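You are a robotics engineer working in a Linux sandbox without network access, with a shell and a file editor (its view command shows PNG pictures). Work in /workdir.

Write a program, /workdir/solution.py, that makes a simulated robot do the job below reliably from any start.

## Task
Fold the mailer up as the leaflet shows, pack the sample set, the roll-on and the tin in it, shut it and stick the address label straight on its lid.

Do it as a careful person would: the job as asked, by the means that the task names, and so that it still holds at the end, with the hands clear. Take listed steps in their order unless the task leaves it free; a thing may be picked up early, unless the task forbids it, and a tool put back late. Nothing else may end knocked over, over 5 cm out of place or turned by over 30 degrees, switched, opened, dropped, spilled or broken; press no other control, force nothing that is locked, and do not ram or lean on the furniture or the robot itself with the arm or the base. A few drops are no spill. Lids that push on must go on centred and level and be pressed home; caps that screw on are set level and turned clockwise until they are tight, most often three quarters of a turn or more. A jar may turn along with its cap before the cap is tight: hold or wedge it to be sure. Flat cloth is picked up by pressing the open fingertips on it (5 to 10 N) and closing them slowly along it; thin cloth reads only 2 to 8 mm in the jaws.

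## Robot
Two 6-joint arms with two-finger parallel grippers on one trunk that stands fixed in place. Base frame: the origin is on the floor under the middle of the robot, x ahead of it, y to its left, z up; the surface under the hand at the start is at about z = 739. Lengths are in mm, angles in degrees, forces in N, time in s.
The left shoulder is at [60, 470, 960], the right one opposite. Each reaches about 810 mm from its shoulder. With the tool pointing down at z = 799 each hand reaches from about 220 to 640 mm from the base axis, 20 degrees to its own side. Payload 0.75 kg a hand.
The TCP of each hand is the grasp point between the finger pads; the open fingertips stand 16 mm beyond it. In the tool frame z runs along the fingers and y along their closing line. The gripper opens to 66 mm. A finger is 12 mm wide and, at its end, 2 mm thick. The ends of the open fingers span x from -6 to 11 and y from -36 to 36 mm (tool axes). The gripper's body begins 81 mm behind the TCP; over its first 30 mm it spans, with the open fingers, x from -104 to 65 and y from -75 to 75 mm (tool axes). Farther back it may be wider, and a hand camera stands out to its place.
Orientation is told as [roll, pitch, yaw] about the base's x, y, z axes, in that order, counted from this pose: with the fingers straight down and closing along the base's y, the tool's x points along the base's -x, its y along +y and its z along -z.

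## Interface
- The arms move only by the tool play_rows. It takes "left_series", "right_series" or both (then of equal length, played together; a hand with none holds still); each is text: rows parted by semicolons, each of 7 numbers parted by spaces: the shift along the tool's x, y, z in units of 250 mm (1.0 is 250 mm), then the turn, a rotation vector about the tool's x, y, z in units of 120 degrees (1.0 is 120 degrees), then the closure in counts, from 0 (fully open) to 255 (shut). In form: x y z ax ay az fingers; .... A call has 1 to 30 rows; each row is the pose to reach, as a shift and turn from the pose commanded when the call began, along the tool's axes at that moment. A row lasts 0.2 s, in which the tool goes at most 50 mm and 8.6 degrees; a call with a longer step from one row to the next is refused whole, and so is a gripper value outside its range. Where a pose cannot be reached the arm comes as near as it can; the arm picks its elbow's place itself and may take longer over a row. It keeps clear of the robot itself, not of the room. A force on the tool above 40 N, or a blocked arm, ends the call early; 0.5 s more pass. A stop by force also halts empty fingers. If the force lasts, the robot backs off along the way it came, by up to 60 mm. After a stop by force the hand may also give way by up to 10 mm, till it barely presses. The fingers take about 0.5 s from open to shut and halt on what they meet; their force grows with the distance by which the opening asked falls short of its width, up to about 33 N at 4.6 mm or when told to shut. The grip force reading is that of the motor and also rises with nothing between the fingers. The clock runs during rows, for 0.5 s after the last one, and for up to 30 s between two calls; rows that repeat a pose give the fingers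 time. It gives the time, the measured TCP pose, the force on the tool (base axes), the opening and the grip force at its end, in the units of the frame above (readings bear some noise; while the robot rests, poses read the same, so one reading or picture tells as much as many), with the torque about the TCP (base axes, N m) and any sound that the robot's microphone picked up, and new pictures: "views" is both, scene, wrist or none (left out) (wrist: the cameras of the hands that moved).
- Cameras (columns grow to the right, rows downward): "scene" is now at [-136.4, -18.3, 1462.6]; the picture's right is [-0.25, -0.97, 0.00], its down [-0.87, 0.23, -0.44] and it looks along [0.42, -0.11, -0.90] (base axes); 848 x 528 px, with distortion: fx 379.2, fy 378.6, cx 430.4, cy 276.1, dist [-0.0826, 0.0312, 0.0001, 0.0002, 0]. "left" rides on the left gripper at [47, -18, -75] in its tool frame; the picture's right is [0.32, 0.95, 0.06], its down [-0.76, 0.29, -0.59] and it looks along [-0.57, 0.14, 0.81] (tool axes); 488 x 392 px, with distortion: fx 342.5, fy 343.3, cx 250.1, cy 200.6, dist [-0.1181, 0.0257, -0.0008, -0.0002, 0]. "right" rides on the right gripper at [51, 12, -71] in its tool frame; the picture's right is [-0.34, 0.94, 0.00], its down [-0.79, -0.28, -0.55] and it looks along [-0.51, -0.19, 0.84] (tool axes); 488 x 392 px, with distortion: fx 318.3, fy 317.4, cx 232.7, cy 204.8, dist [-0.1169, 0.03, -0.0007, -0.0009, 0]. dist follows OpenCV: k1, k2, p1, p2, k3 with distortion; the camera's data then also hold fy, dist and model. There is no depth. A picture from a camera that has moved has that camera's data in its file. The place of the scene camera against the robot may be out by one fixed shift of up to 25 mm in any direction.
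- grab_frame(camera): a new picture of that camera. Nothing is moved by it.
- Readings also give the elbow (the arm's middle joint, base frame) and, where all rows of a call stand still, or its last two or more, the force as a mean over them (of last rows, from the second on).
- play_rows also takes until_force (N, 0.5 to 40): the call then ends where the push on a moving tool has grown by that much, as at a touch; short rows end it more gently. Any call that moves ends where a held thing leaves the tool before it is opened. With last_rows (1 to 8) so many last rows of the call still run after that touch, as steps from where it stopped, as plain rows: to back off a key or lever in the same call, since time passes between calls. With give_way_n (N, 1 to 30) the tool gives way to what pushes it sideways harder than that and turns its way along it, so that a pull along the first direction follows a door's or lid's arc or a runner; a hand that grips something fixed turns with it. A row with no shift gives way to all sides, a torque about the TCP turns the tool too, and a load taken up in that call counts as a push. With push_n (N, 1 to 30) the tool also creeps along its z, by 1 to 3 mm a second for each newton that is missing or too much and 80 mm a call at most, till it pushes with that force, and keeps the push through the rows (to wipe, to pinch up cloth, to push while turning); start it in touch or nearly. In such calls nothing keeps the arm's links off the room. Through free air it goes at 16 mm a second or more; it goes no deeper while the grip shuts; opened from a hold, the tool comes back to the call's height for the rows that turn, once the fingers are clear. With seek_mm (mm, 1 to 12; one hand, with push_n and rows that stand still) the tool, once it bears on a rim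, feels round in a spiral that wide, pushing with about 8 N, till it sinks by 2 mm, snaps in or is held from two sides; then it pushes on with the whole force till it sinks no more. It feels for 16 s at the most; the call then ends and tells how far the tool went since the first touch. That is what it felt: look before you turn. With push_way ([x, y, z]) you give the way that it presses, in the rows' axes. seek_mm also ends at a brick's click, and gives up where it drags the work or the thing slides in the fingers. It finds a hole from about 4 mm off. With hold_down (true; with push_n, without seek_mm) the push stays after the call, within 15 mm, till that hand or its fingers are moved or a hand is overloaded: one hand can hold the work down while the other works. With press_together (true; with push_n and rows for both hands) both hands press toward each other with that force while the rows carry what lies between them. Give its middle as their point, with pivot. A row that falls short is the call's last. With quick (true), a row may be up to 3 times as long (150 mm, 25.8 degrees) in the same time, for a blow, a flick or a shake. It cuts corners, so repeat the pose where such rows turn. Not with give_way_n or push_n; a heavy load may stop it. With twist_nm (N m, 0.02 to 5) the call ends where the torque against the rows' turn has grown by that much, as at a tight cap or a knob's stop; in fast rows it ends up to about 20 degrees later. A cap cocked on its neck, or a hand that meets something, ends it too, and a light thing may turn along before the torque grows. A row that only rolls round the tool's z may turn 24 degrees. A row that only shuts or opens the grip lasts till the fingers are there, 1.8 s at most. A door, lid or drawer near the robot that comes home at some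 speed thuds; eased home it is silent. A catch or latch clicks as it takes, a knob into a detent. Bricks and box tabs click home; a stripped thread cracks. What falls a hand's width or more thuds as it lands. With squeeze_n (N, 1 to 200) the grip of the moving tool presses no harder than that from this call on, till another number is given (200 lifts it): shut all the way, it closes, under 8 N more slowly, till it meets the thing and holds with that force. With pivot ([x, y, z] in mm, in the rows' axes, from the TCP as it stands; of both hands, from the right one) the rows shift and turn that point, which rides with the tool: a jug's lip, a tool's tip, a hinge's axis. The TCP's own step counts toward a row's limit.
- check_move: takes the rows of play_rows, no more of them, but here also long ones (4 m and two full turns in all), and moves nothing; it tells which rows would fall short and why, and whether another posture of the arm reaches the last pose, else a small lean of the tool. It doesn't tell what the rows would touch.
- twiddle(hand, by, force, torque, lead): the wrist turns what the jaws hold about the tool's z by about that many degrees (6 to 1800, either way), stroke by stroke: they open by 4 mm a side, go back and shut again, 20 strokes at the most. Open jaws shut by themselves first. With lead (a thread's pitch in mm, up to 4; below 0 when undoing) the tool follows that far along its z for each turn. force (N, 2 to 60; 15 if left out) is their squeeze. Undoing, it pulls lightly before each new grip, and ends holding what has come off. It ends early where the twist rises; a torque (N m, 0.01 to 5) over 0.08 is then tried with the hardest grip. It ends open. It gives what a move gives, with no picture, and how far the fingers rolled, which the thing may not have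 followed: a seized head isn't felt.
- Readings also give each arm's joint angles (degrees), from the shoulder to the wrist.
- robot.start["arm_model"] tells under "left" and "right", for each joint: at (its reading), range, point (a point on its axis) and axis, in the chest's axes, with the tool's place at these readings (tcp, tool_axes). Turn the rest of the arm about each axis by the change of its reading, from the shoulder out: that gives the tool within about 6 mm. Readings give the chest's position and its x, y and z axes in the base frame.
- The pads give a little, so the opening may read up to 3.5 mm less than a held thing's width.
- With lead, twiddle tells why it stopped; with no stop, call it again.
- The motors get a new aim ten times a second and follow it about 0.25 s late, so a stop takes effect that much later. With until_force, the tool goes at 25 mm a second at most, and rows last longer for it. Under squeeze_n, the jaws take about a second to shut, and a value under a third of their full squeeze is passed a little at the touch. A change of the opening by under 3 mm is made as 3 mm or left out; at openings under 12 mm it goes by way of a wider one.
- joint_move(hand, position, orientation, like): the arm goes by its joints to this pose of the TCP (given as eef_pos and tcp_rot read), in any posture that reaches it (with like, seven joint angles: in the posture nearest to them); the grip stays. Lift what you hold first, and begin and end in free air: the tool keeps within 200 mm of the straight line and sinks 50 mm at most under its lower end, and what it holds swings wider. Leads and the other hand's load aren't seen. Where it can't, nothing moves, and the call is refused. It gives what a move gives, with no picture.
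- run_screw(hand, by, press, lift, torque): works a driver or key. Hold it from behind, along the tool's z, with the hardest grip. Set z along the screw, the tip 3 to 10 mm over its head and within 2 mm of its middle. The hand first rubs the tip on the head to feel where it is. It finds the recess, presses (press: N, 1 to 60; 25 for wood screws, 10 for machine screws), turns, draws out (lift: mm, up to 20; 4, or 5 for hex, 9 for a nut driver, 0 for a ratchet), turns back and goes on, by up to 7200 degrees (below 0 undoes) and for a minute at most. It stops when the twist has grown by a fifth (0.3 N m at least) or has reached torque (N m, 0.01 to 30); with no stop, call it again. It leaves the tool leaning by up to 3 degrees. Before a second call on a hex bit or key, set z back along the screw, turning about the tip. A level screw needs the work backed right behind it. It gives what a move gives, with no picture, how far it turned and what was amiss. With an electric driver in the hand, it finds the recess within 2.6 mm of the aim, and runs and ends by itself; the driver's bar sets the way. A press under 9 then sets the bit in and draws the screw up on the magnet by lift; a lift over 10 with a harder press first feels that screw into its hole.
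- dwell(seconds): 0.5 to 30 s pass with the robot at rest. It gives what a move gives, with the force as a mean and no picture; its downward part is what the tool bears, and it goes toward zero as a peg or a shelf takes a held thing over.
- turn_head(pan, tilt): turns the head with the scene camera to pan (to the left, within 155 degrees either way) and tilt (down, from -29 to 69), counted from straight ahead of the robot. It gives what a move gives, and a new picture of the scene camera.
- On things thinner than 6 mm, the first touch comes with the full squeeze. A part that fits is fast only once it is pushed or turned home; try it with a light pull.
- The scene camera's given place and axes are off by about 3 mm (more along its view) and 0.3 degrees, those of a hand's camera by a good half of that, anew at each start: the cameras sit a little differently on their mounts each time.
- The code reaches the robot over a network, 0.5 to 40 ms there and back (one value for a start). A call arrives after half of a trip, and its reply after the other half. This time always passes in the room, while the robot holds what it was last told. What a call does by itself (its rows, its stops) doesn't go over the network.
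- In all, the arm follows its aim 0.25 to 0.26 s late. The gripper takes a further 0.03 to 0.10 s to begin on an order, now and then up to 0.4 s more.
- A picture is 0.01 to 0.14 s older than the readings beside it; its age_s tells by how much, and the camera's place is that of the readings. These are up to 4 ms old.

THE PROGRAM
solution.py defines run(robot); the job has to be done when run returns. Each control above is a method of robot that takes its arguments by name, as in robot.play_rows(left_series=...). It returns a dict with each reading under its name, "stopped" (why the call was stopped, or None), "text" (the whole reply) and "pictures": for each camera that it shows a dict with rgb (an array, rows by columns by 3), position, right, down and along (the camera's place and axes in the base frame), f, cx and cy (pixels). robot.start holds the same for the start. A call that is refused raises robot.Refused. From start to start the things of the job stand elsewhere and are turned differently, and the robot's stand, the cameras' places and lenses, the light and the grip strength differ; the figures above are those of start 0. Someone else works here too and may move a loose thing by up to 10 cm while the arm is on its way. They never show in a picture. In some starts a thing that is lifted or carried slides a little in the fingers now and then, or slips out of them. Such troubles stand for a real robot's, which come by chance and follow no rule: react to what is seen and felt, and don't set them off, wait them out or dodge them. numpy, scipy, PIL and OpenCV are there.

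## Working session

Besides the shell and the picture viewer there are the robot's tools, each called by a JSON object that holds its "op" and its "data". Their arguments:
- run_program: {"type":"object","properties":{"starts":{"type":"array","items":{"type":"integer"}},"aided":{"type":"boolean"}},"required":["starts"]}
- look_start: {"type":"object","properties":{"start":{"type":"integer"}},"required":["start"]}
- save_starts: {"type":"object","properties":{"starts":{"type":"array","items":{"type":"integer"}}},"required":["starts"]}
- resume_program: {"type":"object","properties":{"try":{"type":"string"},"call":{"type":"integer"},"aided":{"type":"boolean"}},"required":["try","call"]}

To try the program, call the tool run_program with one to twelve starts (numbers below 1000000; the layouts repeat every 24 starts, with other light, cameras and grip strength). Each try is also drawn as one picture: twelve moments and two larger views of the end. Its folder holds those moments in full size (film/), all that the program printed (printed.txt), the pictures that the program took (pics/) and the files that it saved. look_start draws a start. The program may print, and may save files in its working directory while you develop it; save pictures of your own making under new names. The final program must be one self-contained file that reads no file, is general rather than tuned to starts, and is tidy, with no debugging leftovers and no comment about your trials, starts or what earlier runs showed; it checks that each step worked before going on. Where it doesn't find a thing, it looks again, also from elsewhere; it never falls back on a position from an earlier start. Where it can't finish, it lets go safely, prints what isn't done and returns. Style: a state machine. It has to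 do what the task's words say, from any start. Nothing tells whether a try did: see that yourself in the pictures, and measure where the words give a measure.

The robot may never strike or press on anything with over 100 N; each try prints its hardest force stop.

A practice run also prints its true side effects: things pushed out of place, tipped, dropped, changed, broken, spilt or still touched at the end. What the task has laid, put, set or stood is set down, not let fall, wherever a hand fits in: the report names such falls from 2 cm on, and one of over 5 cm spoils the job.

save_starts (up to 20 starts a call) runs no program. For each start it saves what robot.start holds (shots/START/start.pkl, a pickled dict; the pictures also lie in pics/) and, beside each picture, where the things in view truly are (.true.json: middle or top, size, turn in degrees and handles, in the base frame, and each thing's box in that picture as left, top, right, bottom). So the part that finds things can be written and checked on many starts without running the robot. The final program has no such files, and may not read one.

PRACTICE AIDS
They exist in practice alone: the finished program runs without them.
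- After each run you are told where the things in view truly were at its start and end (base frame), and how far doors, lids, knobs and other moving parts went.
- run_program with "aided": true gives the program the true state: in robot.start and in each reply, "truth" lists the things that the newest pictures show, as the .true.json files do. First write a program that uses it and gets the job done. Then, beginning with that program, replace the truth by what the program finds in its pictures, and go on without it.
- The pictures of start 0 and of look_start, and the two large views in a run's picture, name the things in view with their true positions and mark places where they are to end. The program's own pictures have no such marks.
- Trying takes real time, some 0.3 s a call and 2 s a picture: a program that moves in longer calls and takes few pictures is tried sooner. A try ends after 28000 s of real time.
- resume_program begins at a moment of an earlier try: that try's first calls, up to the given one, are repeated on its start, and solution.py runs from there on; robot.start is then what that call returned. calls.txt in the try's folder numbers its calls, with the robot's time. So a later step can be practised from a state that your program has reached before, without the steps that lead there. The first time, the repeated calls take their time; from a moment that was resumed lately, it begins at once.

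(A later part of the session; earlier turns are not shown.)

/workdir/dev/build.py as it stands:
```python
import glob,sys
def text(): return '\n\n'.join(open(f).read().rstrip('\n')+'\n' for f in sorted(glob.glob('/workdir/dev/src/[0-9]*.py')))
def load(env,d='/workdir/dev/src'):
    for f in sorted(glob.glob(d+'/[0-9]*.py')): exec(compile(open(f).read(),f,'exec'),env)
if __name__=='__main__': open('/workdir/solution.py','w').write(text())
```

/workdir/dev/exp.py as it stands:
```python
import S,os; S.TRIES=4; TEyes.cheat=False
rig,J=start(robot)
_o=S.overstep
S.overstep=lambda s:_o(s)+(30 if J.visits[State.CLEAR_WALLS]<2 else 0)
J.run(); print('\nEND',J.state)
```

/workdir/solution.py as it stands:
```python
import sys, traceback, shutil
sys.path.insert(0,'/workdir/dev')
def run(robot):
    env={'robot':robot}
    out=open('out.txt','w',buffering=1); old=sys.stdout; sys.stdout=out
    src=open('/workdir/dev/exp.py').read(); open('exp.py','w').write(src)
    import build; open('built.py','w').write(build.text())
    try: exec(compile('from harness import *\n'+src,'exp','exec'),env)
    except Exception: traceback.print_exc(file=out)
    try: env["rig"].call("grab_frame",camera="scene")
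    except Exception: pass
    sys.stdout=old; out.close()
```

```bash
cd /workdir; sed -n 1,40p dev/src/10_core.py; cat dev/src/15_pictures.py
```

```text
import itertools
import math
import re
from collections import Counter
from dataclasses import dataclass, field, replace
from enum import Enum, IntEnum
from functools import cached_property, partial

import cv2
import numpy as np
from scipy.ndimage import map_coordinates
from scipy.optimize import least_squares
from scipy.spatial.transform import Rotation

SIDES = {"left": 1, "right": -1}
TOOL_DOWN = np.diag([-1.0, 1.0, -1.0])
OTHER = {"left": "right", "right": "left"}
FULL_OPENING = 66.0
FINGERTIP = 16.0
ROUGH_TABLE_HEIGHT = 739.0
DECK_CORNER = (190, 600, 840)


# ---------------------------------------------------------------- geometry

def vec(*values):
    return np.array(values, float)


def unit(v):
    v = np.asarray(v, float)
    return v / np.linalg.norm(v)


def turn(axis, degrees):
    if isinstance(axis, str):
        axis = np.eye(3)["xyz".index(axis)]
    return cv2.Rodrigues(unit(axis) * math.radians(degrees))[0]


# ---------------------------------------------------------------- pictures

class Picture:
    """One camera picture with its lens, its place and the maps in which edges are looked for."""

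    def __init__(self, data):
        self.K = np.array([[data["f"], 0, data["cx"]], [0, data.get("fy", data["f"]), data["cy"]], [0, 0, 1.0]])
        self.dist = np.array(data.get("dist", np.zeros(5)), float)
        axes = np.column_stack([data["right"], data["down"], data["along"]])
        self.T = pose(data["position"], Rotation.from_matrix(axes).as_matrix())
        red, green, blue = cv2.split(cv2.GaussianBlur(np.float32(data["rgb"]), (0, 0), 0.7) + 8)
        red, blue = (layer / np.median((layer / green)[np.abs(np.log(red / green)) < 0.18]) for layer in (red, blue))
        level = cv2.GaussianBlur((red + green + blue) / 3, (0, 0), 3)
        self.light = (red + green + blue) / 3
        self.level = level + 10
        self.pink = red - green
        self.green = np.maximum(green - (red + blue) / 2, 0)
        self.pale = self.green + self.light / 2
        self.paper = cv2.morphologyEx(np.minimum.reduce([red, green, blue]), cv2.MORPH_CLOSE, np.ones((7, 7)))
        self.card = (self.pink > 0.13 * self.light) & (self.pink > 13)
        dim = (self.light < 0.52 * np.percentile(self.light, 80)) & ~self.card
        self.dark = cv2.morphologyEx(np.uint8(dim), cv2.MORPH_OPEN, np.ones((4, 4)))
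        spread = cv2.morphologyEx(cv2.merge([red, green, blue]), cv2.MORPH_GRADIENT, np.ones((3, 3))).max(2)
        self.busy = spread > 0.14 * self.level
        self.blocked = cv2.dilate(self.dark, np.ones((5, 5)))

    @property
    def eye(self):
        return self.T[:3, 3]

    def project(self, points):
        p = apply(inverse(self.T), points)
        z = np.maximum(p[..., 2], 1.0)
        x, y = p[..., 0] / z, p[..., 1] / z
        k1, k2, p1, p2, _ = self.dist
        r2 = np.minimum(x * x + y * y, 3.0)
        g = 1 + k1 * r2 + k2 * r2 * r2
        xd = x * g + 2 * p1 * x * y + p2 * (r2 + 2 * x * x)
        yd = y * g + p1 * (r2 + 2 * y * y) + 2 * p2 * x * y
        return np.stack([self.K[0, 0] * xd + self.K[0, 2], self.K[1, 1] * yd + self.K[1, 2]], -1)

    def rays(self, px):
        """The sight lines through these pixels, in the camera's axes."""
        return np.insert(cv2.undistortPoints(np.float64(px)[:, None], self.K, self.dist)[:, 0], 2, 1, 1)

    def holds(self, px, margin=1):
        h, w = self.light.shape
        return (px[..., 0] >= margin) & (px[..., 0] <= w - 1 - margin) & (px[..., 1] >= margin) & (px[..., 1] <= h - 1 - margin)

    def at(self, layer, px):
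        return map_coordinates(layer, [px[..., 1], px[..., 0]], np.float32, order=1, mode="nearest")

    def response(self, cue, px, outward):
        """How well the picture shows an edge of this kind at these pixels; a clear one gives 1 or more."""
        def step(layer):
            return self.at(layer, px - outward) - self.at(layer, px + outward)

        def groove(layer):
            near_bank, near, far, far_bank = (self.at(layer, px + shift * outward) for shift in (-2.5, -0.4, 0.4, 2.5))
            return np.minimum(near_bank, far_bank) - (near + far) / 2

        measures = {
            Cue.CARD: lambda: step(self.pink) / 0.10,
            Cue.CUT: lambda: groove(self.pink) / 0.06,
            Cue.SHADE: lambda: np.abs(step(self.light)) / 0.14,
            Cue.CREASE: lambda: groove(self.light) / 0.04,
            Cue.GREEN: lambda: step(self.green) / 0.10,
            Cue.PALE: lambda: step(self.pale) / 0.10,
            Cue.BRIGHT: lambda: step(self.light) / 0.14,
            Cue.PAPER: lambda: step(self.paper) / 0.14,
            Cue.DARK: lambda: -step(self.light) / 0.30,
        }
        return measures[cue]() / self.at(self.level, px) * self.holds(px, 3)


class Cue(IntEnum):
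    """How an edge shows: card against the room, cut card against card, a change of shade, a groove, a coloured rim."""

    HIDDEN, CARD, CUT, SHADE, CREASE, GREEN, PALE, BRIGHT, PAPER, DARK = range(10)


class Sighting:
    """The points of a shape's edges that one picture should show."""

    def __init__(self, shape, picture):
        self.picture = picture
        points, along, outward = shape.edges()
        offsets, cues = shape.seen_in(picture)
        px = picture.project(points + offsets)
        self.shown = (cues != Cue.HIDDEN) & picture.holds(px, 3)
        self.offsets, self.cues, self.px = offsets[self.shown], cues[self.shown], px[self.shown]
        points = (points + offsets)[self.shown]
        normals = (picture.project(points + along[self.shown]) - self.px)[:, ::-1] * (1, -1)
        sense = np.sum((picture.project(points + outward[self.shown]) - self.px) * normals, 1, keepdims=True)
        length = np.linalg.norm(normals, axis=1, keepdims=True) + 1e-9
        self.normals = np.where(sense < 0, -normals, normals) / length
        self.widths = np.where(np.isin(self.cues, (Cue.CREASE, Cue.CUT))[:, None], np.maximum(1, 1.4 * np.abs(sense) / length), 1)

    def search(self, reach):
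        """How far across each edge (pixels) the picture shows it, and how clearly."""
        shifts = np.arange(-reach, reach + 0.1, 0.25)
        responses = np.zeros((len(self.px), len(shifts)))
        for cue in set(self.cues):
            these = self.cues == cue
            normals = self.normals[these, None]
            responses[these] = self.picture.response(cue, self.px[these, None] + normals * shifts[:, None], normals * self.widths[these, None])
        best = responses.argmax(1)
        return shifts[best], np.clip(responses.max(1), 0, 1) * np.where((best == 0) | (best == len(shifts) - 1), 0.3, 1)

    def shifts(self, shape):
        """How far across each edge (pixels) a changed shape has it."""
        return np.sum((self.picture.project(shape.edges()[0][self.shown] + self.offsets) - self.px) * self.normals, 1)


@dataclass
class Fit:
    shape: object
    values: np.ndarray
    information: np.ndarray
    support: float


def fit_edges(build, spread, pictures, reaches=(6, 4, 3, 2, 2)):
    """Finds the values, each about 0 within its spread, for which the shape that they build matches the pictures."""
    spread = np.asarray(spread, float)
    values = np.zeros(len(spread))
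    for reach in reaches:
        sightings = [Sighting(build(values), picture) for picture in pictures]
        found, clear = np.hstack([sighting.search(reach) for sighting in sightings])
        varied = [build(values + 0.1 * step) for step in np.eye(len(spread))]
        slopes = np.column_stack([np.concatenate([sighting.shifts(shape) for sighting in sightings]) / 0.1 for shape in varied])
        change = np.zeros(len(spread))
        for _ in range(6):
            weights = 0.5 * clear ** 2 / (1 + ((found - slopes @ change) / (reach / 4)) ** 2)
            information = slopes.T @ (slopes * weights[:, None])
            change = np.linalg.solve(information + np.diag(spread ** -2), slopes.T @ (weights * found) - values / spread ** 2)
        values = values + change
    return Fit(build(values), values, information, float(np.sum(clear * (np.abs(found - slopes @ change) < 1.2)) / (len(found) + 1)))


def agreement(shape, pictures, slack):
    """Grows with each point of the shape's edges that the pictures show within the slack (mm), and falls with each other one."""
    def reach(picture):
        return max(1.25, round(slack * picture.K[0, 0] / np.linalg.norm(picture.eye - shape.place[:3, 3]) * 4) / 4)

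    return sum(np.sum(Sighting(shape, picture).search(reach(picture))[1] - 0.4) for picture in pictures)
```

```bash
cd /workdir/dev; cat > /tmp/head.txt <<'EOF'
"""Folds up a flat mailer, packs three goods in it, shuts it and sticks the address label on its lid.

Lengths are in mm, angles in degrees and forces in N. Poses are 4 x 4 matrices in the table's frame, which is the base
frame raised to the table's top. The flat mailer (the blank) is the target against which cameras and arms are measured.
The state machine is the class Job at the end.
"""

EOF
cat /tmp/head.txt src/10_core.py > /tmp/x && mv /tmp/x src/10_core.py; python3 build.py; cd ..; python3 -m pyflakes solution.py 2>&1 | head; python3 -c "import solution"; sed -n 46,160p dev/src/10_core.py; cat dev/src/20_mailer.py
```

```text
python3.13: No module named pyflakes
def pose(position=(0, 0, 0), axes=None):
    T = np.eye(4)
    T[:3, 3] = position
    if axes is not None:
        T[:3, :3] = axes
    return T


def inverse(T):
    return pose(-T[:3, :3].T @ T[:3, 3], T[:3, :3].T)


def apply(T, points):
    return np.asarray(points, float) @ T[:3, :3].T + T[:3, 3]


def rotvec(R):
    return Rotation.from_matrix(R).as_rotvec(degrees=True)


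def from_rotvec(v):
    return cv2.Rodrigues(np.radians(v))[0]


def nudged(T, change):
    return T @ pose(change[:3], from_rotvec(change[3:6]))


def spot(x, y, yaw=0.0):
    """A place on the table."""
    return pose((x, y, 0), turn("z", yaw))


def blend(A, B, t):
    swing = rotvec(A[:3, :3].T @ B[:3, :3])
    return pose(A[:3, 3] * (1 - t) + B[:3, 3] * t, A[:3, :3] @ from_rotvec(swing * t))


def gap(A, B):
    """Distance (mm) and angle (degrees) between two poses."""
    return np.linalg.norm(A[:3, 3] - B[:3, 3]), np.linalg.norm(rotvec(A[:3, :3].T @ B[:3, :3]))


def wrap(degrees, period=360.0):
    return (degrees + period / 2) % period - period / 2


def sin(degrees):
    return math.sin(math.radians(degrees))


def cos(degrees):
    return math.cos(math.radians(degrees))


def heading(direction):
    return math.degrees(math.atan2(direction[1], direction[0]))


def steps(first, last, step):
    return np.linspace(first, last, max(2, math.ceil(abs(last - first) / step) + 1))


def cheapest(options):
    return min(options, key=lambda option: option[0])


def read_pose(reply, side):
    axes = Rotation.from_euler("xyz", reply[side + "_tcp_rot"], degrees=True).as_matrix()
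    return pose(reply[side + "_eef_pos"], axes @ TOOL_DOWN)


class Kinematics:
    """One arm's joints, from the model that the robot gives."""

    def __init__(self, start, side):
        model = start["arm_model"][side]
        chest = pose(start["chest position"], Rotation.from_matrix(np.array(start["chest axes"]).T).as_matrix())
        self.used = [i for i, (lo, hi) in enumerate(model["range"]) if hi > lo]
        self.at = np.array(model["at"])[self.used]
        self.range = np.array(model["range"])[self.used]
        self.points = apply(chest, np.array(model["point"])[self.used])
        self.axes = np.array([unit(chest[:3, :3] @ model["axis"][i]) for i in self.used])
        self.tool = chest @ pose(model["tcp"], Rotation.from_matrix(np.array(model["tool_axes"]).T).as_matrix())

    def forward(self, q):
        """The tool's pose, and each joint's point and axis."""
        M = np.eye(4)
        points, axes = [], []
        for point, axis, angle in zip(self.points, self.axes, np.radians(q - self.at)):
            points.append(apply(M, point))
            axes.append(M[:3, :3] @ axis)
            R = cv2.Rodrigues(axis * angle)[0]
            M = M @ pose(point - R @ point, R)
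        return M @ self.tool, np.array(points), np.array(axes)

    def solve(self, T, q):
        """Joint angles near q for a tool pose, and by how much they miss it."""
        q = np.array(q, float)
        for _ in range(60):
            now, points, axes = self.forward(q)
            miss = np.r_[T[:3, 3] - now[:3, 3], 200 * cv2.Rodrigues(T[:3, :3] @ now[:3, :3].T)[0].ravel()]
            if np.linalg.norm(miss) < 0.05:
                break
            J = np.vstack([np.cross(axes, now[:3, 3] - points).T, 200 * axes.T])
            step = np.degrees(np.linalg.solve(J.T @ J + 30 * np.eye(len(q)), J.T @ miss))
            q = np.clip(q + step * min(1, 20 / np.abs(step).max()), *self.range.T)
        return q, np.linalg.norm(miss)
# ---------------------------------------------------------------- the mailer's shape
# The mailer's own frame has its origin on the table under the middle of the floor,
# x toward the lid, y to the left and z up. Outlines are those of the flat blank.

CARD = 3.0
THUMB_NOTCH = 13.0


@dataclass
class Panel:
    parent: str
    hinge: np.ndarray
    outward: np.ndarray
    outline: np.ndarray

    @property
    def length(self):
        return np.ptp(self.outline @ self.outward[:2])

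    @property
    def width(self):
        return np.ptp(self.outline @ self.outward[1::-1])

    def point(self, along, radius):
        """The point of the blank at this place along the crease and this far from it."""
        return np.where(self.outward[:2] == 0, along, (self.hinge + radius * self.outward)[:2])

    def swing(self, degrees):
        R = turn(np.cross(self.outward, (0, 0, 1)), degrees)
        return pose(self.hinge - R @ self.hinge, R)


def make_panels():
    def panel(parent, hinge, outward, outline, mirror=(1, 1)):
        outline = np.array(outline, float) * mirror
        if cv2.contourArea(outline.astype(np.float32), True) < 0:
            outline = outline[::-1]
        return Panel(parent, vec(*vec(*hinge) * mirror, CARD / 2), vec(*vec(*outward) * mirror, 0), outline)

    def across(half):
        return half + [(x, -y) for x, y in half[::-1]]

    def along(half):
        return half + [(-x, y) for x, y in half[::-1]]

    panels = {
        "floor": panel("", (0, 0), (1, 0), across([(-58.8, 98.3), (58.8, 98.3)])),
        "front wall": panel("floor", (-58.8, 0), (-1, 0), across([(-58.8, 95), (-129.8, 95)])),
        "back wall": panel("floor", (58.8, 0), (1, 0), across([(58.8, 95), (129.8, 95)])),
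        "lid": panel("back wall", (129.8, 0), (1, 0), across([(129.8, 87), (244.3, 87)])),
        "tuck flap": panel("lid", (244.3, 0), (1, 0), across([(244.3, 82.4), (290, 82.4), (302.5, 75), (308.8, 61)])),
    }
    ear = [(61.5, 95), (61.5, 150), (112, 150), (127, 123), (127.5, 95)]
    wing = [(242, 87), (216, 149), (181, 149), (166, 139.5), (153, 128.3), (142.7, 116.3), (134.5, 101), (131, 87)]
    for side, s in SIDES.items():
        for name, parent, start, half in (("outer wall", "floor", 98.3, [(60.3, 98.3), (60.3, 169.2)]),
                                          ("wall top", side + " outer wall", 169.2, [(56.5, 169.2), (56.5, 176)]),
                                          ("inner wall", side + " wall top", 176, [(56, 176), (54, 246)])):
            panels[f"{side} {name}"] = panel(parent, (0, start), (0, 1), along(half), (1, s))
        panels[side + " front ear"] = panel("front wall", (61.5, 95), (0, 1), ear, (-1, s))
        panels[side + " back ear"] = panel("back wall", (61.5, 95), (0, 1), ear, (1, s))
        panels[side + " lid wing"] = panel("lid", (198, 87), (0, 1), wing, (1, s))
    return panels


PANELS = make_panels()


def outline_marks(outline, spacing):
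    """Points along a counter-clockwise outline, with the directions along it and out of it."""
    marks = []
    for a, b in zip(outline, np.roll(outline, -1, 0)):
        count = max(1, round(np.linalg.norm(b - a) / spacing))
        x, y = unit(b - a)
        marks += [((*(a + (b - a) * (i + 0.5) / count), 0), (x, y, 0), (y, -x, 0)) for i in range(count)]
    return np.array(marks).transpose(1, 0, 2)


def make_marks():
    """The marks on all panels' edges: where they are, whose they are, and which crease (if any) they lie on."""
    marks, owners, creases = [], [], []
    for i, (name, panel) in enumerate(PANELS.items()):
        own = outline_marks(panel.outline, 6)
        own = own[:, (own[0, :, 0] > -129) | (np.abs(own[0, :, 1]) > THUMB_NOTCH)]
        own[0, :, 2] = CARD / 2
        crease = np.full(own.shape[1], -1)
        for k, (other, joined) in enumerate(PANELS.items()):
            if joined.parent and name in (other, joined.parent):
                crease[np.abs((own[0] - joined.hinge) @ joined.outward) < 0.1] = k
        marks.append(own)
        owners.append(np.full(len(crease), i))
        creases.append(crease)
    return np.concatenate(marks, 1), np.concatenate(owners), np.concatenate(creases)


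MARKS, MARK_OWNERS, MARK_CREASES = make_marks()


@dataclass
class Mailer:
    """Where the mailer lies and how far each of its creases is folded."""

    place: np.ndarray
    folds: dict = field(default_factory=lambda: dict.fromkeys(PANELS, 0.0))

    def folded(self, changes):
        return Mailer(self.place, {**self.folds, **changes})

    def moved(self, place):
        return Mailer(place, self.folds)

    def frame(self, name):
        """Takes points of the flat blank to where this panel now has them."""
        panel = PANELS[name]
        return self.frame(panel.parent) @ panel.swing(self.folds[name]) if panel.parent else self.place

    @cached_property
    def frames(self):
        return np.array([self.frame(name) for name in PANELS])

    def edges(self):
        frames = self.frames[MARK_OWNERS]
        points, along, outward = np.einsum("nij,knj->kni", frames[:, :3, :3], MARKS)
        return points + frames[:, :3, 3], along, outward

    def corners(self):
        return [apply(frame, np.insert(panel.outline, 2, CARD / 2, 1)) for frame, panel in zip(self.frames, PANELS.values())]

    def tucked_in(self):
        """Whether the tuck flap's edge is on the inner side of the front wall."""
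        edge = apply(self.frame("tuck flap"), (*PANELS["tuck flap"].point(0, PANELS["tuck flap"].length), 0))
        return apply(inverse(self.frame("front wall")), edge)[2] > -2 * CARD

    def first_hit(self, eye, points):
        """How far beyond each point (mm) the sight line through it first meets card."""
        nearest = np.full(len(points), np.inf)
        for frame, panel in zip(self.frames, PANELS.values()):
            start, rays = apply(inverse(frame), eye), (points - eye) @ frame[:3, :3]
            share = (CARD / 2 - start[2]) / np.where(rays[:, 2] == 0, 1e-9, rays[:, 2])
            normals = (np.roll(panel.outline, -1, 0) - panel.outline)[:, ::-1] * (1, -1)
            inside = np.all((start + share[:, None] * rays)[:, :2] @ normals.T <= np.sum(panel.outline * normals, 1), 1)
            nearest = np.where(inside & (share > 0), np.minimum(nearest, share), nearest)
        return (nearest - 1) * np.linalg.norm(points - eye, axis=1)

    def seen_in(self, picture):
        """For each mark, the offset to the face of the card that is seen, and how its edge shows."""
        points, along, outward = self.edges()
        normals = self.frames[MARK_OWNERS, :3, 2]
        sight = picture.eye - points
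        pixel = np.linalg.norm(sight, axis=1) / picture.K[0, 0]
        across = np.cross(sight, along)
        across *= (np.sign(np.sum(across * outward, 1)) / np.linalg.norm(across, axis=1))[:, None]
        cut, facing = MARK_CREASES < 0, np.sum(sight * outward, 1) > 0.4 * np.linalg.norm(sight, axis=1)
        flat = np.array(list(self.folds.values()))[MARK_CREASES] < 25
        cues = np.where(cut, np.where(facing, Cue.CUT, Cue.SHADE), np.where(flat, Cue.CREASE, Cue.SHADE))
        cues[np.isinf(self.first_hit(picture.eye, points + across * (2 + 1.5 * pixel[:, None])))] = Cue.CARD
        cues[self.first_hit(picture.eye, points - 1.5 * outward) < -4] = Cue.HIDDEN
        cues[picture.at(picture.blocked, picture.project(points)) > 0.5] = Cue.HIDDEN
        face = np.sign(np.sum(normals * np.where((~cut & (cues == Cue.CARD))[:, None], across, sight), 1))
        return normals * (CARD / 2 * face * (cues != Cue.CUT))[:, None], cues
```

{"op": "run_program", "data": {"starts": [74,77]}}

```text
start 74: the program ran to its end; ended at 1140 s after 674 calls; force stops 0; side effects: none; picture: runs/067_start74/film.png
truly, at the start (base frame, mm): mailer middle [315.0, -145.0, 733.0], turned -105.0 degrees; sample set middle [534.0, 1.0, 740.0], turned -124.0 degrees; mailer inside top [319.0, -146.0, 735.0], turned -105.0 degrees; roll-on middle [581.0, 124.0, 740.0], turned -154.0 degrees; tin middle [327.0, 152.0, 739.0], turned 53.0 degrees; address label middle [487.0, -443.0, 807.0], turned -127.0 degrees; mailer right back ear middle [374.0, -286.0, 733.0], turned to 0.0 degrees (shut 90.0, open 0.0); mailer right lid wing middle [467.0, -303.0, 733.0], turned to 0.0 degrees (shut 90.0, open 0.0); mailer right outer wall middle [280.0, -274.0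, 733.0], turned to 0.0 degrees (shut 90.0, open 0.0); mailer right wall top middle [270.0, -312.0, 733.0], turned to -0.0 degrees (shut 90.0, open 0.0); mailer right inner wall middle [260.0, -349.0, 733.0], turned to -0.0 degrees (shut 90.0, open 0.0); mailer back wall middle [406.0, -169.0, 733.0], turned to -0.0 degrees (shut 90.0, open 0.0); label feeder middle [522.0, -469.0, 769.0], turned -127.0 degrees; mailer lid middle [496.0, -193.0, 733.0], turned to 0.0 degrees (shut 90.0, open 0.0); mailer tuck flap middle [582.0, -216.0, 733.0], turned to 0.0 degrees (shut 90.0, open 0.0); mailer left front ear middle [256.0, -4.0, 733.0], turned to 0.0 degrees (shut 90.0, open 0.0)
truly, at the end (base frame, mm): address label middle [380.0, -38.0, 804.0], turned -91.0 degrees; mailer right wall top middle [376.0, -118.0, 804.0], turned to 93.0 degrees (shut 90.0, open 0.0); mailer left wall top middle [380.0, 72.0, 804.0], turned to 93.1 degrees (shut 90.0, open 0.0); mailer right outer wall middle [376.0, -121.0, 769.0], turned to 89.6 degrees (shut 90.0, open 0.0); mailer left outer wall middle [380.0, 76.0, 769.0], turned to 89.6 degrees (shut 90.0, open 0.0); mailer right inner wall middle [376.0, -114.0, 769.0], turned to 86.4 degrees (shut 90.0, open 0.0); mailer left inner wall middle [380.0, 69.0, 769.0], turned to 86.3 degrees (shut 90.0, open 0.0); label feeder middle [522.0, -469.0, 769.0], turned -127.0 degrees; mailer lid middle [378.0, -23.0, 802.0], turned to 91.3 degrees (shut 90.0, open 0.0); mailer front wall middle [318.0, -21.0, 769.0], turned to 89.3 degrees (shut 90.0, open 0.0); mailer tuck flap middle [321.0, -22.0, 768.0], turned to 88.3 degrees (shut 90.0, open 0.0); mailer back wall middle [436.0, -24.0, 769.0], turned to 91.0 degrees (shut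 90.0, open 0.0)
truly, parts that move: mailer right back ear turns from 90 (shut) to 0 (open) degrees: 0 at the start, 0 to 148.7 on the way, 89.5 at the end; mailer right lid wing turns from 90 (shut) to 0 (open) degrees: 0 at the start, -1.2 to 154.8 on the way, 92.1 at the end; mailer right outer wall turns from 90 (shut) to 0 (open) degrees: 0 at the start, -0.1 to 90.3 on the way, 89.6 at the end; mailer right wall top turns from 90 (shut) to 0 (open) degrees: -0 at the start, -0 to 94.4 on the way, 93 at the end; mailer right inner wall turns from 90 (shut) to 0 (open) degrees: -0 at the start, -0 to 109.9 on the way, 86.4 at the end; mailer back wall turns from 90 (shut) to 0 (open) degrees: -0 at the start, -0 to 91.1 on the way, 91 at the end; mailer lid turns from 90 (shut) to 0 (open) degrees: 0 at the start, -1.8 to 91.3 on the way, 91.3 at the end; mailer tuck flap turns from 90 (shut) to 0 (open) degrees: 0 at the start, -2.4 to 105.5 on the way, 88.3 at the end
LAY_OUT: the move was stopped: left hand out of reach, approached as far as the arm can: row 3 (row 3: the arm can't take that pose from this posture; short by 19.0 mm and 0.0 degrees)
letting go: the move was stopped: left hand out of reach, approached as far as the arm can: row 4 (row 4: the arm can't take that pose from this posture; short by 19.0 mm and 0.0 degrees)

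start 77: the program ran to its end; ended at 1093 s after 658 calls; force stops 0; side effects: none; picture: runs/067_start77/film.png
truly, at the start (base frame, mm): mailer middle [307.0, 11.0, 747.0], turned -60.0 degrees; sample set middle [546.0, 281.0, 753.0], turned 144.0 degrees; mailer inside top [311.0, 13.0, 748.0], turned -60.0 degrees; roll-on middle [366.0, 305.0, 753.0], turned 157.0 degrees; tin middle [291.0, 273.0, 754.0], turned -108.0 degrees; address label middle [414.0, -347.0, 820.0], turned -95.0 degrees; mailer left lid wing middle [413.0, 202.0, 747.0], turned to 0.0 degrees (shut 90.0, open 0.0); mailer right outer wall middle [374.0, -106.0, 747.0], turned to -0.0 degrees (shut 90.0, open 0.0); mailer right wall top middle [394.0, -139.0, 747.0], turned to 0.0 degrees (shut 90.0, open 0.0); mailer right front ear middle [287.0, -141.0, 747.0], turned to -0.0 degrees (shut 90.0, open 0.0); mailer right back ear middle [449.0, -48.0, 747.0], turned to 0.0 degrees (shut 90.0, open 0.0); mailer right inner wall middle [413.0, -172.0, 747.0], turned to 0.0 degrees (shut 90.0, open 0.0); mailer front wall middle [226.0, -36.0, 747.0], turned to 0.0 degrees (shut 90.0, open 0.0); mailer back wall middle [390.0, 58.0, 747.0], turned to -0.0 degrees (shut 90.0, open 0.0); mailer left back ear middle [328.0, 162.0, 747.0], turned to 0.0 degrees (shut 90.0, open 0.0); mailer tuck flap middle [547.0, 148.0, 747.0], turned to -0.0 degrees (shut 90.0, open 0.0)
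truly, at the end (base frame, mm): address label middle [375.0, -34.0, 817.0], turned -92.0 degrees; label feeder middle [457.0, -351.0, 783.0], turned -95.0 degrees; mailer left wall top middle [373.0, 77.0, 817.0], turned to 93.5 degrees (shut 90.0, open 0.0); mailer right wall top middle [371.0, -113.0, 817.0], turned to 93.4 degrees (shut 90.0, open 0.0); mailer left outer wall middle [373.0, 81.0, 782.0], turned to 89.6 degrees (shut 90.0, open 0.0); mailer right outer wall middle [371.0, -116.0, 782.0], turned to 89.6 degrees (shut 90.0, open 0.0); mailer left inner wall middle [373.0, 74.0, 782.0], turned to 85.9 degrees (shut 90.0, open 0.0); mailer right inner wall middle [371.0, -109.0, 782.0], turned to 86.1 degrees (shut 90.0, open 0.0); mailer lid middle [372.0, -18.0, 815.0], turned to 91.4 degrees (shut 90.0, open 0.0); mailer front wall middle [313.0, -17.0, 782.0], turned to 89.4 degrees (shut 90.0, open 0.0); mailer tuck flap middle [316.0, -17.0, 781.0], turned to 88.3 degrees (shut 90.0, open 0.0); mailer back wall middle [430.0, -18.0, 782.0], turned to 90.9 degrees (shut 90.0, open 0.0); face cloth middle [353.0, -653.0, 771.0], its own corners [[322.0, -596.0, 750.0], [387.0, -690.0, 752.0], [424.0, -752.0, 750.0], [388.0, -605.0, 781.0]], 23% lying open
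truly, parts that move: mailer left lid wing turns from 90 (shut) to 0 (open) degrees: 0 at the start, 0 to 154.7 on the way, 92.1 at the end; mailer right outer wall turns from 90 (shut) to 0 (open) degrees: -0 at the start, -0.1 to 90.4 on the way, 89.6 at the end; mailer right wall top turns from 90 (shut) to 0 (open) degrees: 0 at the start, 0 to 95.9 on the way, 93.4 at the end; mailer right front ear turns from 90 (shut) to 0 (open) degrees: -0 at the start, -28.6 to 145 on the way, 89.5 at the end; mailer right back ear turns from 90 (shut) to 0 (open) degrees: 0 at the start, 0 to 150.6 on the way, 89.5 at the end; mailer right inner wall turns from 90 (shut) to 0 (open) degrees: 0 at the start, 0 to 110.2 on the way, 86.1 at the end; mailer front wall turns from 90 (shut) to 0 (open) degrees: 0 at the start, 0 to 148.7 on the way, 89.4 at the end; mailer back wall turns from 90 (shut) to 0 (open) degrees: -0 at the start, -0 to 91.1 on the way, 90.9 at the end
```

View /workdir/runs/067_start74/film.png

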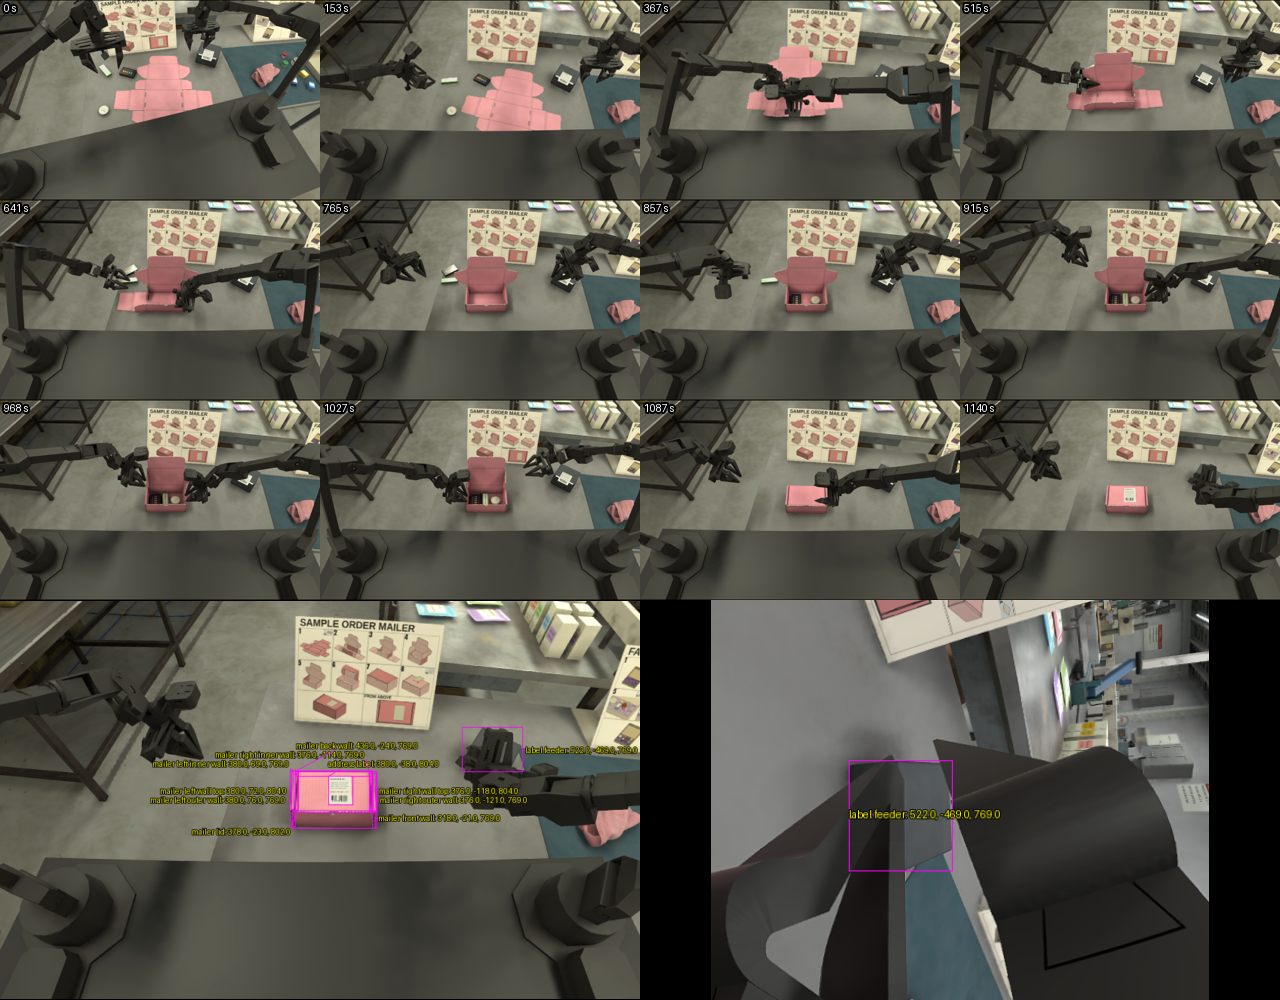

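```bash
cd /workdir/runs/067_start74; ls; ls pics | wc -l; ls pics | head -5; ls film; head -5 calls.txt | cut -c1-200; grep -n -i "reach" calls.txt | cut -c1-300 | head
```

```text
calls.txt
film
film.png
pics
printed.txt
solution.py
346
000_left.json
000_left.png
000_right.json
000_right.png
000_scene.json
00_0s.png
01_153s.png
02_367s.png
03_515s.png
04_641s.png
05_765s.png
06_857s.png
07_915s.png
08_968s.png
09_1027s.png
10_1087s.png
11_1140s.png
1 2.2 s joint_move
2 3.4 s joint_move
3 4.5 s turn_head
4 4.6 s grab_frame
5 7.9 s play_rows
```

{"op": "run_program", "data": {"starts": [12,13,14,15,16,17,18,19,20,21,22,23]}}

```text
start 12: the program ran to its end; ended at 1067 s after 666 calls; force stops 0; side effects: none; picture: runs/068_start12/film.png
truly, at the start (base frame, mm): mailer middle [285.0, -124.0, 736.0], turned -88.0 degrees; sample set middle [509.0, 111.0, 743.0], turned -111.0 degrees; mailer inside top [289.0, -124.0, 738.0], turned -88.0 degrees; roll-on middle [384.0, 110.0, 743.0], turned 78.0 degrees; tin middle [269.0, 208.0, 743.0], turned 140.0 degrees; address label middle [358.0, -451.0, 810.0], turned -87.0 degrees; mailer left inner wall middle [277.0, 86.0, 736.0], turned to 0.0 degrees (shut 90.0, open 0.0); mailer left wall top middle [278.0, 48.0, 736.0], turned to 0.0 degrees (shut 90.0, open 0.0); mailer left back ear middle [374.0, 0.0, 736.0], turned to 0.0 degrees (shut 90.0, open 0.0); mailer left outer wall middle [280.0, 9.0, 736.0], turned to -0.0 degrees (shut 90.0, open 0.0); mailer left lid wing middle [468.0, -4.0, 736.0], turned to 0.0 degrees (shut 90.0, open 0.0); mailer back wall middle [380.0, -121.0, 736.0], turned to -0.0 degrees (shut 90.0, open 0.0); mailer right back ear middle [383.0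, -242.0, 736.0], turned to 0.0 degrees (shut 90.0, open 0.0); mailer right outer wall middle [291.0, -258.0, 736.0], turned to -0.0 degrees (shut 90.0, open 0.0); mailer lid middle [473.0, -117.0, 736.0], turned to -0.0 degrees (shut 90.0, open 0.0); mailer right wall top middle [292.0, -297.0, 736.0], turned to 0.0 degrees (shut 90.0, open 0.0)
truly, at the end (base frame, mm): mailer middle [378.0, -20.0, 736.0], turned -91.0 degrees; sample set middle [378.0, -68.0, 746.0], turned 0.0 degrees; mailer inside top [382.0, -20.0, 738.0], turned -91.0 degrees; roll-on middle [380.0, -17.0, 746.0], turned -1.0 degrees; address label middle [358.0, -451.0, 810.0], turned -87.0 degrees; mailer right wall top middle [376.0, -115.0, 807.0], turned to 92.9 degrees (shut 90.0, open 0.0); mailer left wall top middle [380.0, 75.0, 807.0], turned to 93.2 degrees (shut 90.0, open 0.0); label feeder middle [401.0, -449.0, 772.0], turned -87.0 degrees; mailer right outer wall middle [376.0, -118.0, 772.0], turned to 89.6 degrees (shut 90.0, open 0.0); mailer right front ear middle [343.0, -114.0, 771.0], turned to 89.5 degrees (shut 90.0, open 0.0); mailer right lid wing middle [378.0, -107.0, 778.0], turned to 90.0 degrees (shut 90.0, open 0.0); mailer right inner wall middle [376.0, -111.0, 772.0], turned to 86.5 degrees (shut 90.0, open 0.0); mailer left outer wall middle [380.0, 79.0, 772.0], turned to 89.6 degrees (shut 90.0, open 0.0); mailer right back ear middle [408.0, -115.0, 770.0], turned to 89.5 degrees (shut 90.0, open 0.0); mailer left lid wing middle [381.0, 67.0, 779.0], turned to 91.5 degrees (shut 90.0, open 0.0); mailer left inner wall middle [380.0, 72.0, 772.0], turned to 86.2 degrees (shut 90.0, open 0.0)
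truly, parts that move: mailer left inner wall turns from 90 (shut) to 0 (open) degrees: 0 at the start, 0 to 110.1 on the way, 86.2 at the end; mailer left wall top turns from 90 (shut) to 0 (open) degrees: 0 at the start, 0 to 94.1 on the way, 93.2 at the end; mailer left back ear turns from 90 (shut) to 0 (open) degrees: 0 at the start, 0 to 148 on the way, 89.6 at the end; mailer left outer wall turns from 90 (shut) to 0 (open) degrees: -0 at the start, -0 to 90.4 on the way, 89.6 at the end; mailer left lid wing turns from 90 (shut) to 0 (open) degrees: 0 at the start, 0 to 153.7 on the way, 91.5 at the end; mailer back wall turns from 90 (shut) to 0 (open) degrees: -0 at the start, -0 to 91.1 on the way, 91.1 at the end; mailer right back ear turns from 90 (shut) to 0 (open) degrees: 0 at the start, 0 to 146.8 on the way, 89.5 at the end; mailer right outer wall turns from 90 (shut) to 0 (open) degrees: -0 at the start, -0.1 to 90.3 on the way, 89.6 at the end
PEEL_LABEL: the right arm has no posture for [ 312. -457.   82.]
PEEL_LABEL: the right arm has no posture for [ 312. -457.   82.]
PEEL_LABEL: the right arm has no posture for [ 312. -457.   82.]
PEEL_LABEL: the right arm has no posture for [ 312. -457.   82.]
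PEEL_LABEL: the right arm has no posture for [ 312. -457.   82.]
PEEL_LABEL: the right arm has no posture for [ 312. -457.   82.]
Not done: sticking the label on

start 13: the program ran to its end; ended at 1115 s after 679 calls; force stops 0; side effects: none; picture: runs/068_start13/film.png
truly, at the start (base frame, mm): mailer middle [259.0, -83.0, 736.0], turned -89.0 degrees; sample set middle [572.0, 112.0, 743.0], turned -14.0 degrees; mailer inside top [263.0, -83.0, 738.0], turned -89.0 degrees; roll-on middle [371.0, 161.0, 743.0], turned -177.0 degrees; tin middle [258.0, 234.0, 743.0], turned -39.0 degrees; address label middle [491.0, -382.0, 810.0], turned -135.0 degrees; mailer left back ear middle [350.0, 40.0, 736.0], turned to 0.0 degrees (shut 90.0, open 0.0); mailer back wall middle [354.0, -81.0, 736.0], turned to -0.0 degrees (shut 90.0, open 0.0); mailer left wall top middle [256.0, 90.0, 736.0], turned to 0.0 degrees (shut 90.0, open 0.0); mailer left inner wall middle [255.0, 128.0, 736.0], turned to 0.0 degrees (shut 90.0, open 0.0); mailer left outer wall middle [257.0, 51.0, 736.0], turned to -0.0 degrees (shut 90.0, open 0.0); mailer right back ear middle [354.0, -203.0, 736.0], turned to 0.0 degrees (shut 90.0, open 0.0); mailer left lid wing middle [444.0, 34.0, 736.0], turned to 0.0 degrees (shut 90.0, open 0.0); mailer right outer wall middle [261.0, -217.0, 736.0], turned to -0.0 degrees (shut 90.0, open 0.0); mailer lid middle [446.0, -80.0, 736.0], turned to -0.0 degrees (shut 90.0, open 0.0); mailer right lid wing middle [448.0, -193.0, 736.0], turned to 0.0 degrees (shut 90.0, open 0.0)
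truly, at the end (base frame, mm): address label middle [372.0, -34.0, 807.0], turned -89.0 degrees; mailer right wall top middle [370.0, -114.0, 807.0], turned to 93.1 degrees (shut 90.0, open 0.0); mailer left wall top middle [370.0, 76.0, 807.0], turned to 93.0 degrees (shut 90.0, open 0.0); mailer right outer wall middle [370.0, -118.0, 772.0], turned to 89.6 degrees (shut 90.0, open 0.0); mailer left outer wall middle [370.0, 79.0, 772.0], turned to 89.6 degrees (shut 90.0, open 0.0); mailer right inner wall middle [370.0, -110.0, 772.0], turned to 86.4 degrees (shut 90.0, open 0.0); mailer left inner wall middle [370.0, 72.0, 772.0], turned to 86.4 degrees (shut 90.0, open 0.0); label feeder middle [521.0, -412.0, 772.0], turned -135.0 degrees; mailer lid middle [370.0, -19.0, 805.0], turned to 91.3 degrees (shut 90.0, open 0.0); mailer front wall middle [311.0, -19.0, 772.0], turned to 89.3 degrees (shut 90.0, open 0.0); mailer tuck flap middle [314.0, -19.0, 771.0], turned to 88.4 degrees (shut 90.0, open 0.0); mailer back wall middle [428.0, -19.0, 772.0], turned to 91.0 degrees (shut 90.0, open 0.0); face cloth middle [274.0, -689.0, 761.0], its own corners [[252.0, -628.0, 740.0], [302.0, -732.0, 742.0], [328.0, -798.0, 740.0], [317.0, -648.0, 771.0]], 23% lying open
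truly, parts that move: mailer left back ear turns from 90 (shut) to 0 (open) degrees: 0 at the start, 0 to 144.9 on the way, 89.5 at the end; mailer back wall turns from 90 (shut) to 0 (open) degrees: -0 at the start, -0 to 91.4 on the way, 91 at the end; mailer left wall top turns from 90 (shut) to 0 (open) degrees: 0 at the start, 0 to 94.2 on the way, 93 at the end; mailer left inner wall turns from 90 (shut) to 0 (open) degrees: 0 at the start, 0 to 110.3 on the way, 86.4 at the end; mailer left outer wall turns from 90 (shut) to 0 (open) degrees: -0 at the start, -0 to 90.4 on the way, 89.6 at the end; mailer right back ear turns from 90 (shut) to 0 (open) degrees: 0 at the start, 0 to 145.6 on the way, 89.5 at the end; mailer left lid wing turns from 90 (shut) to 0 (open) degrees: 0 at the start, 0 to 154.8 on the way, 92 at the end; mailer right outer wall turns from 90 (shut) to 0 (open) degrees: -0 at the start, -0 to 90.3 on the way, 89.6 at the end

start 14: the program ran to its end; ended at 1097 s after 660 calls; force stops 0; side effects: none; picture: runs/068_start14/film.png
truly, at the start (base frame, mm): mailer middle [276.0, 40.0, 731.0], turned -86.0 degrees; sample set middle [455.0, 285.0, 738.0], turned 111.0 degrees; mailer inside top [280.0, 40.0, 733.0], turned -86.0 degrees; roll-on middle [623.0, 226.0, 738.0], turned -102.0 degrees; tin middle [367.0, 318.0, 738.0], turned -65.0 degrees; address label middle [523.0, -302.0, 805.0], turned -86.0 degrees; mailer right back ear middle [378.0, -74.0, 731.0], turned to 0.0 degrees (shut 90.0, open 0.0); mailer right outer wall middle [286.0, -94.0, 731.0], turned to -0.0 degrees (shut 90.0, open 0.0); mailer right wall top middle [289.0, -132.0, 731.0], turned to 0.0 degrees (shut 90.0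, open 0.0); mailer right inner wall middle [292.0, -170.0, 731.0], turned to 0.0 degrees (shut 90.0, open 0.0); mailer left inner wall middle [261.0, 251.0, 731.0], turned to 0.0 degrees (shut 90.0, open 0.0); mailer back wall middle [371.0, 47.0, 731.0], turned to -0.0 degrees (shut 90.0, open 0.0); mailer right lid wing middle [471.0, -60.0, 731.0], turned to 0.0 degrees (shut 90.0, open 0.0); mailer left wall top middle [264.0, 212.0, 731.0], turned to 0.0 degrees (shut 90.0, open 0.0); mailer left back ear middle [360.0, 168.0, 731.0], turned to 0.0 degrees (shut 90.0, open 0.0); mailer left outer wall middle [267.0, 174.0, 731.0], turned to -0.0 degrees (shut 90.0, open 0.0)
truly, at the end (base frame, mm): address label middle [368.0, -40.0, 802.0], turned -93.0 degrees; mailer right wall top middle [362.0, -119.0, 802.0], turned to 92.5 degrees (shut 90.0, open 0.0); mailer left wall top middle [371.0, 71.0, 802.0], turned to 93.4 degrees (shut 90.0, open 0.0); mailer right outer wall middle [362.0, -123.0, 767.0], turned to 89.6 degrees (shut 90.0, open 0.0); mailer left outer wall middle [371.0, 74.0, 767.0], turned to 89.6 degrees (shut 90.0, open 0.0); mailer right inner wall middle [362.0, -116.0, 767.0], turned to 86.9 degrees (shut 90.0, open 0.0); mailer left inner wall middle [371.0, 67.0, 767.0], turned to 86.0 degrees (shut 90.0, open 0.0); label feeder middle [566.0, -298.0, 767.0], turned -86.0 degrees; mailer lid middle [367.0, -24.0, 800.0], turned to 91.3 degrees (shut 90.0, open 0.0); mailer front wall middle [307.0, -21.0, 767.0], turned to 89.3 degrees (shut 90.0, open 0.0); mailer tuck flap middle [310.0, -22.0, 766.0], turned to 88.4 degrees (shut 90.0, open 0.0); mailer back wall middle [425.0, -27.0, 767.0], turned to 91.0 degrees (shut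 90.0, open 0.0); face cloth middle [429.0, -582.0, 756.0], its own corners [[397.0, -526.0, 735.0], [464.0, -619.0, 737.0], [501.0, -680.0, 735.0], [463.0, -534.0, 766.0]], 23% lying open
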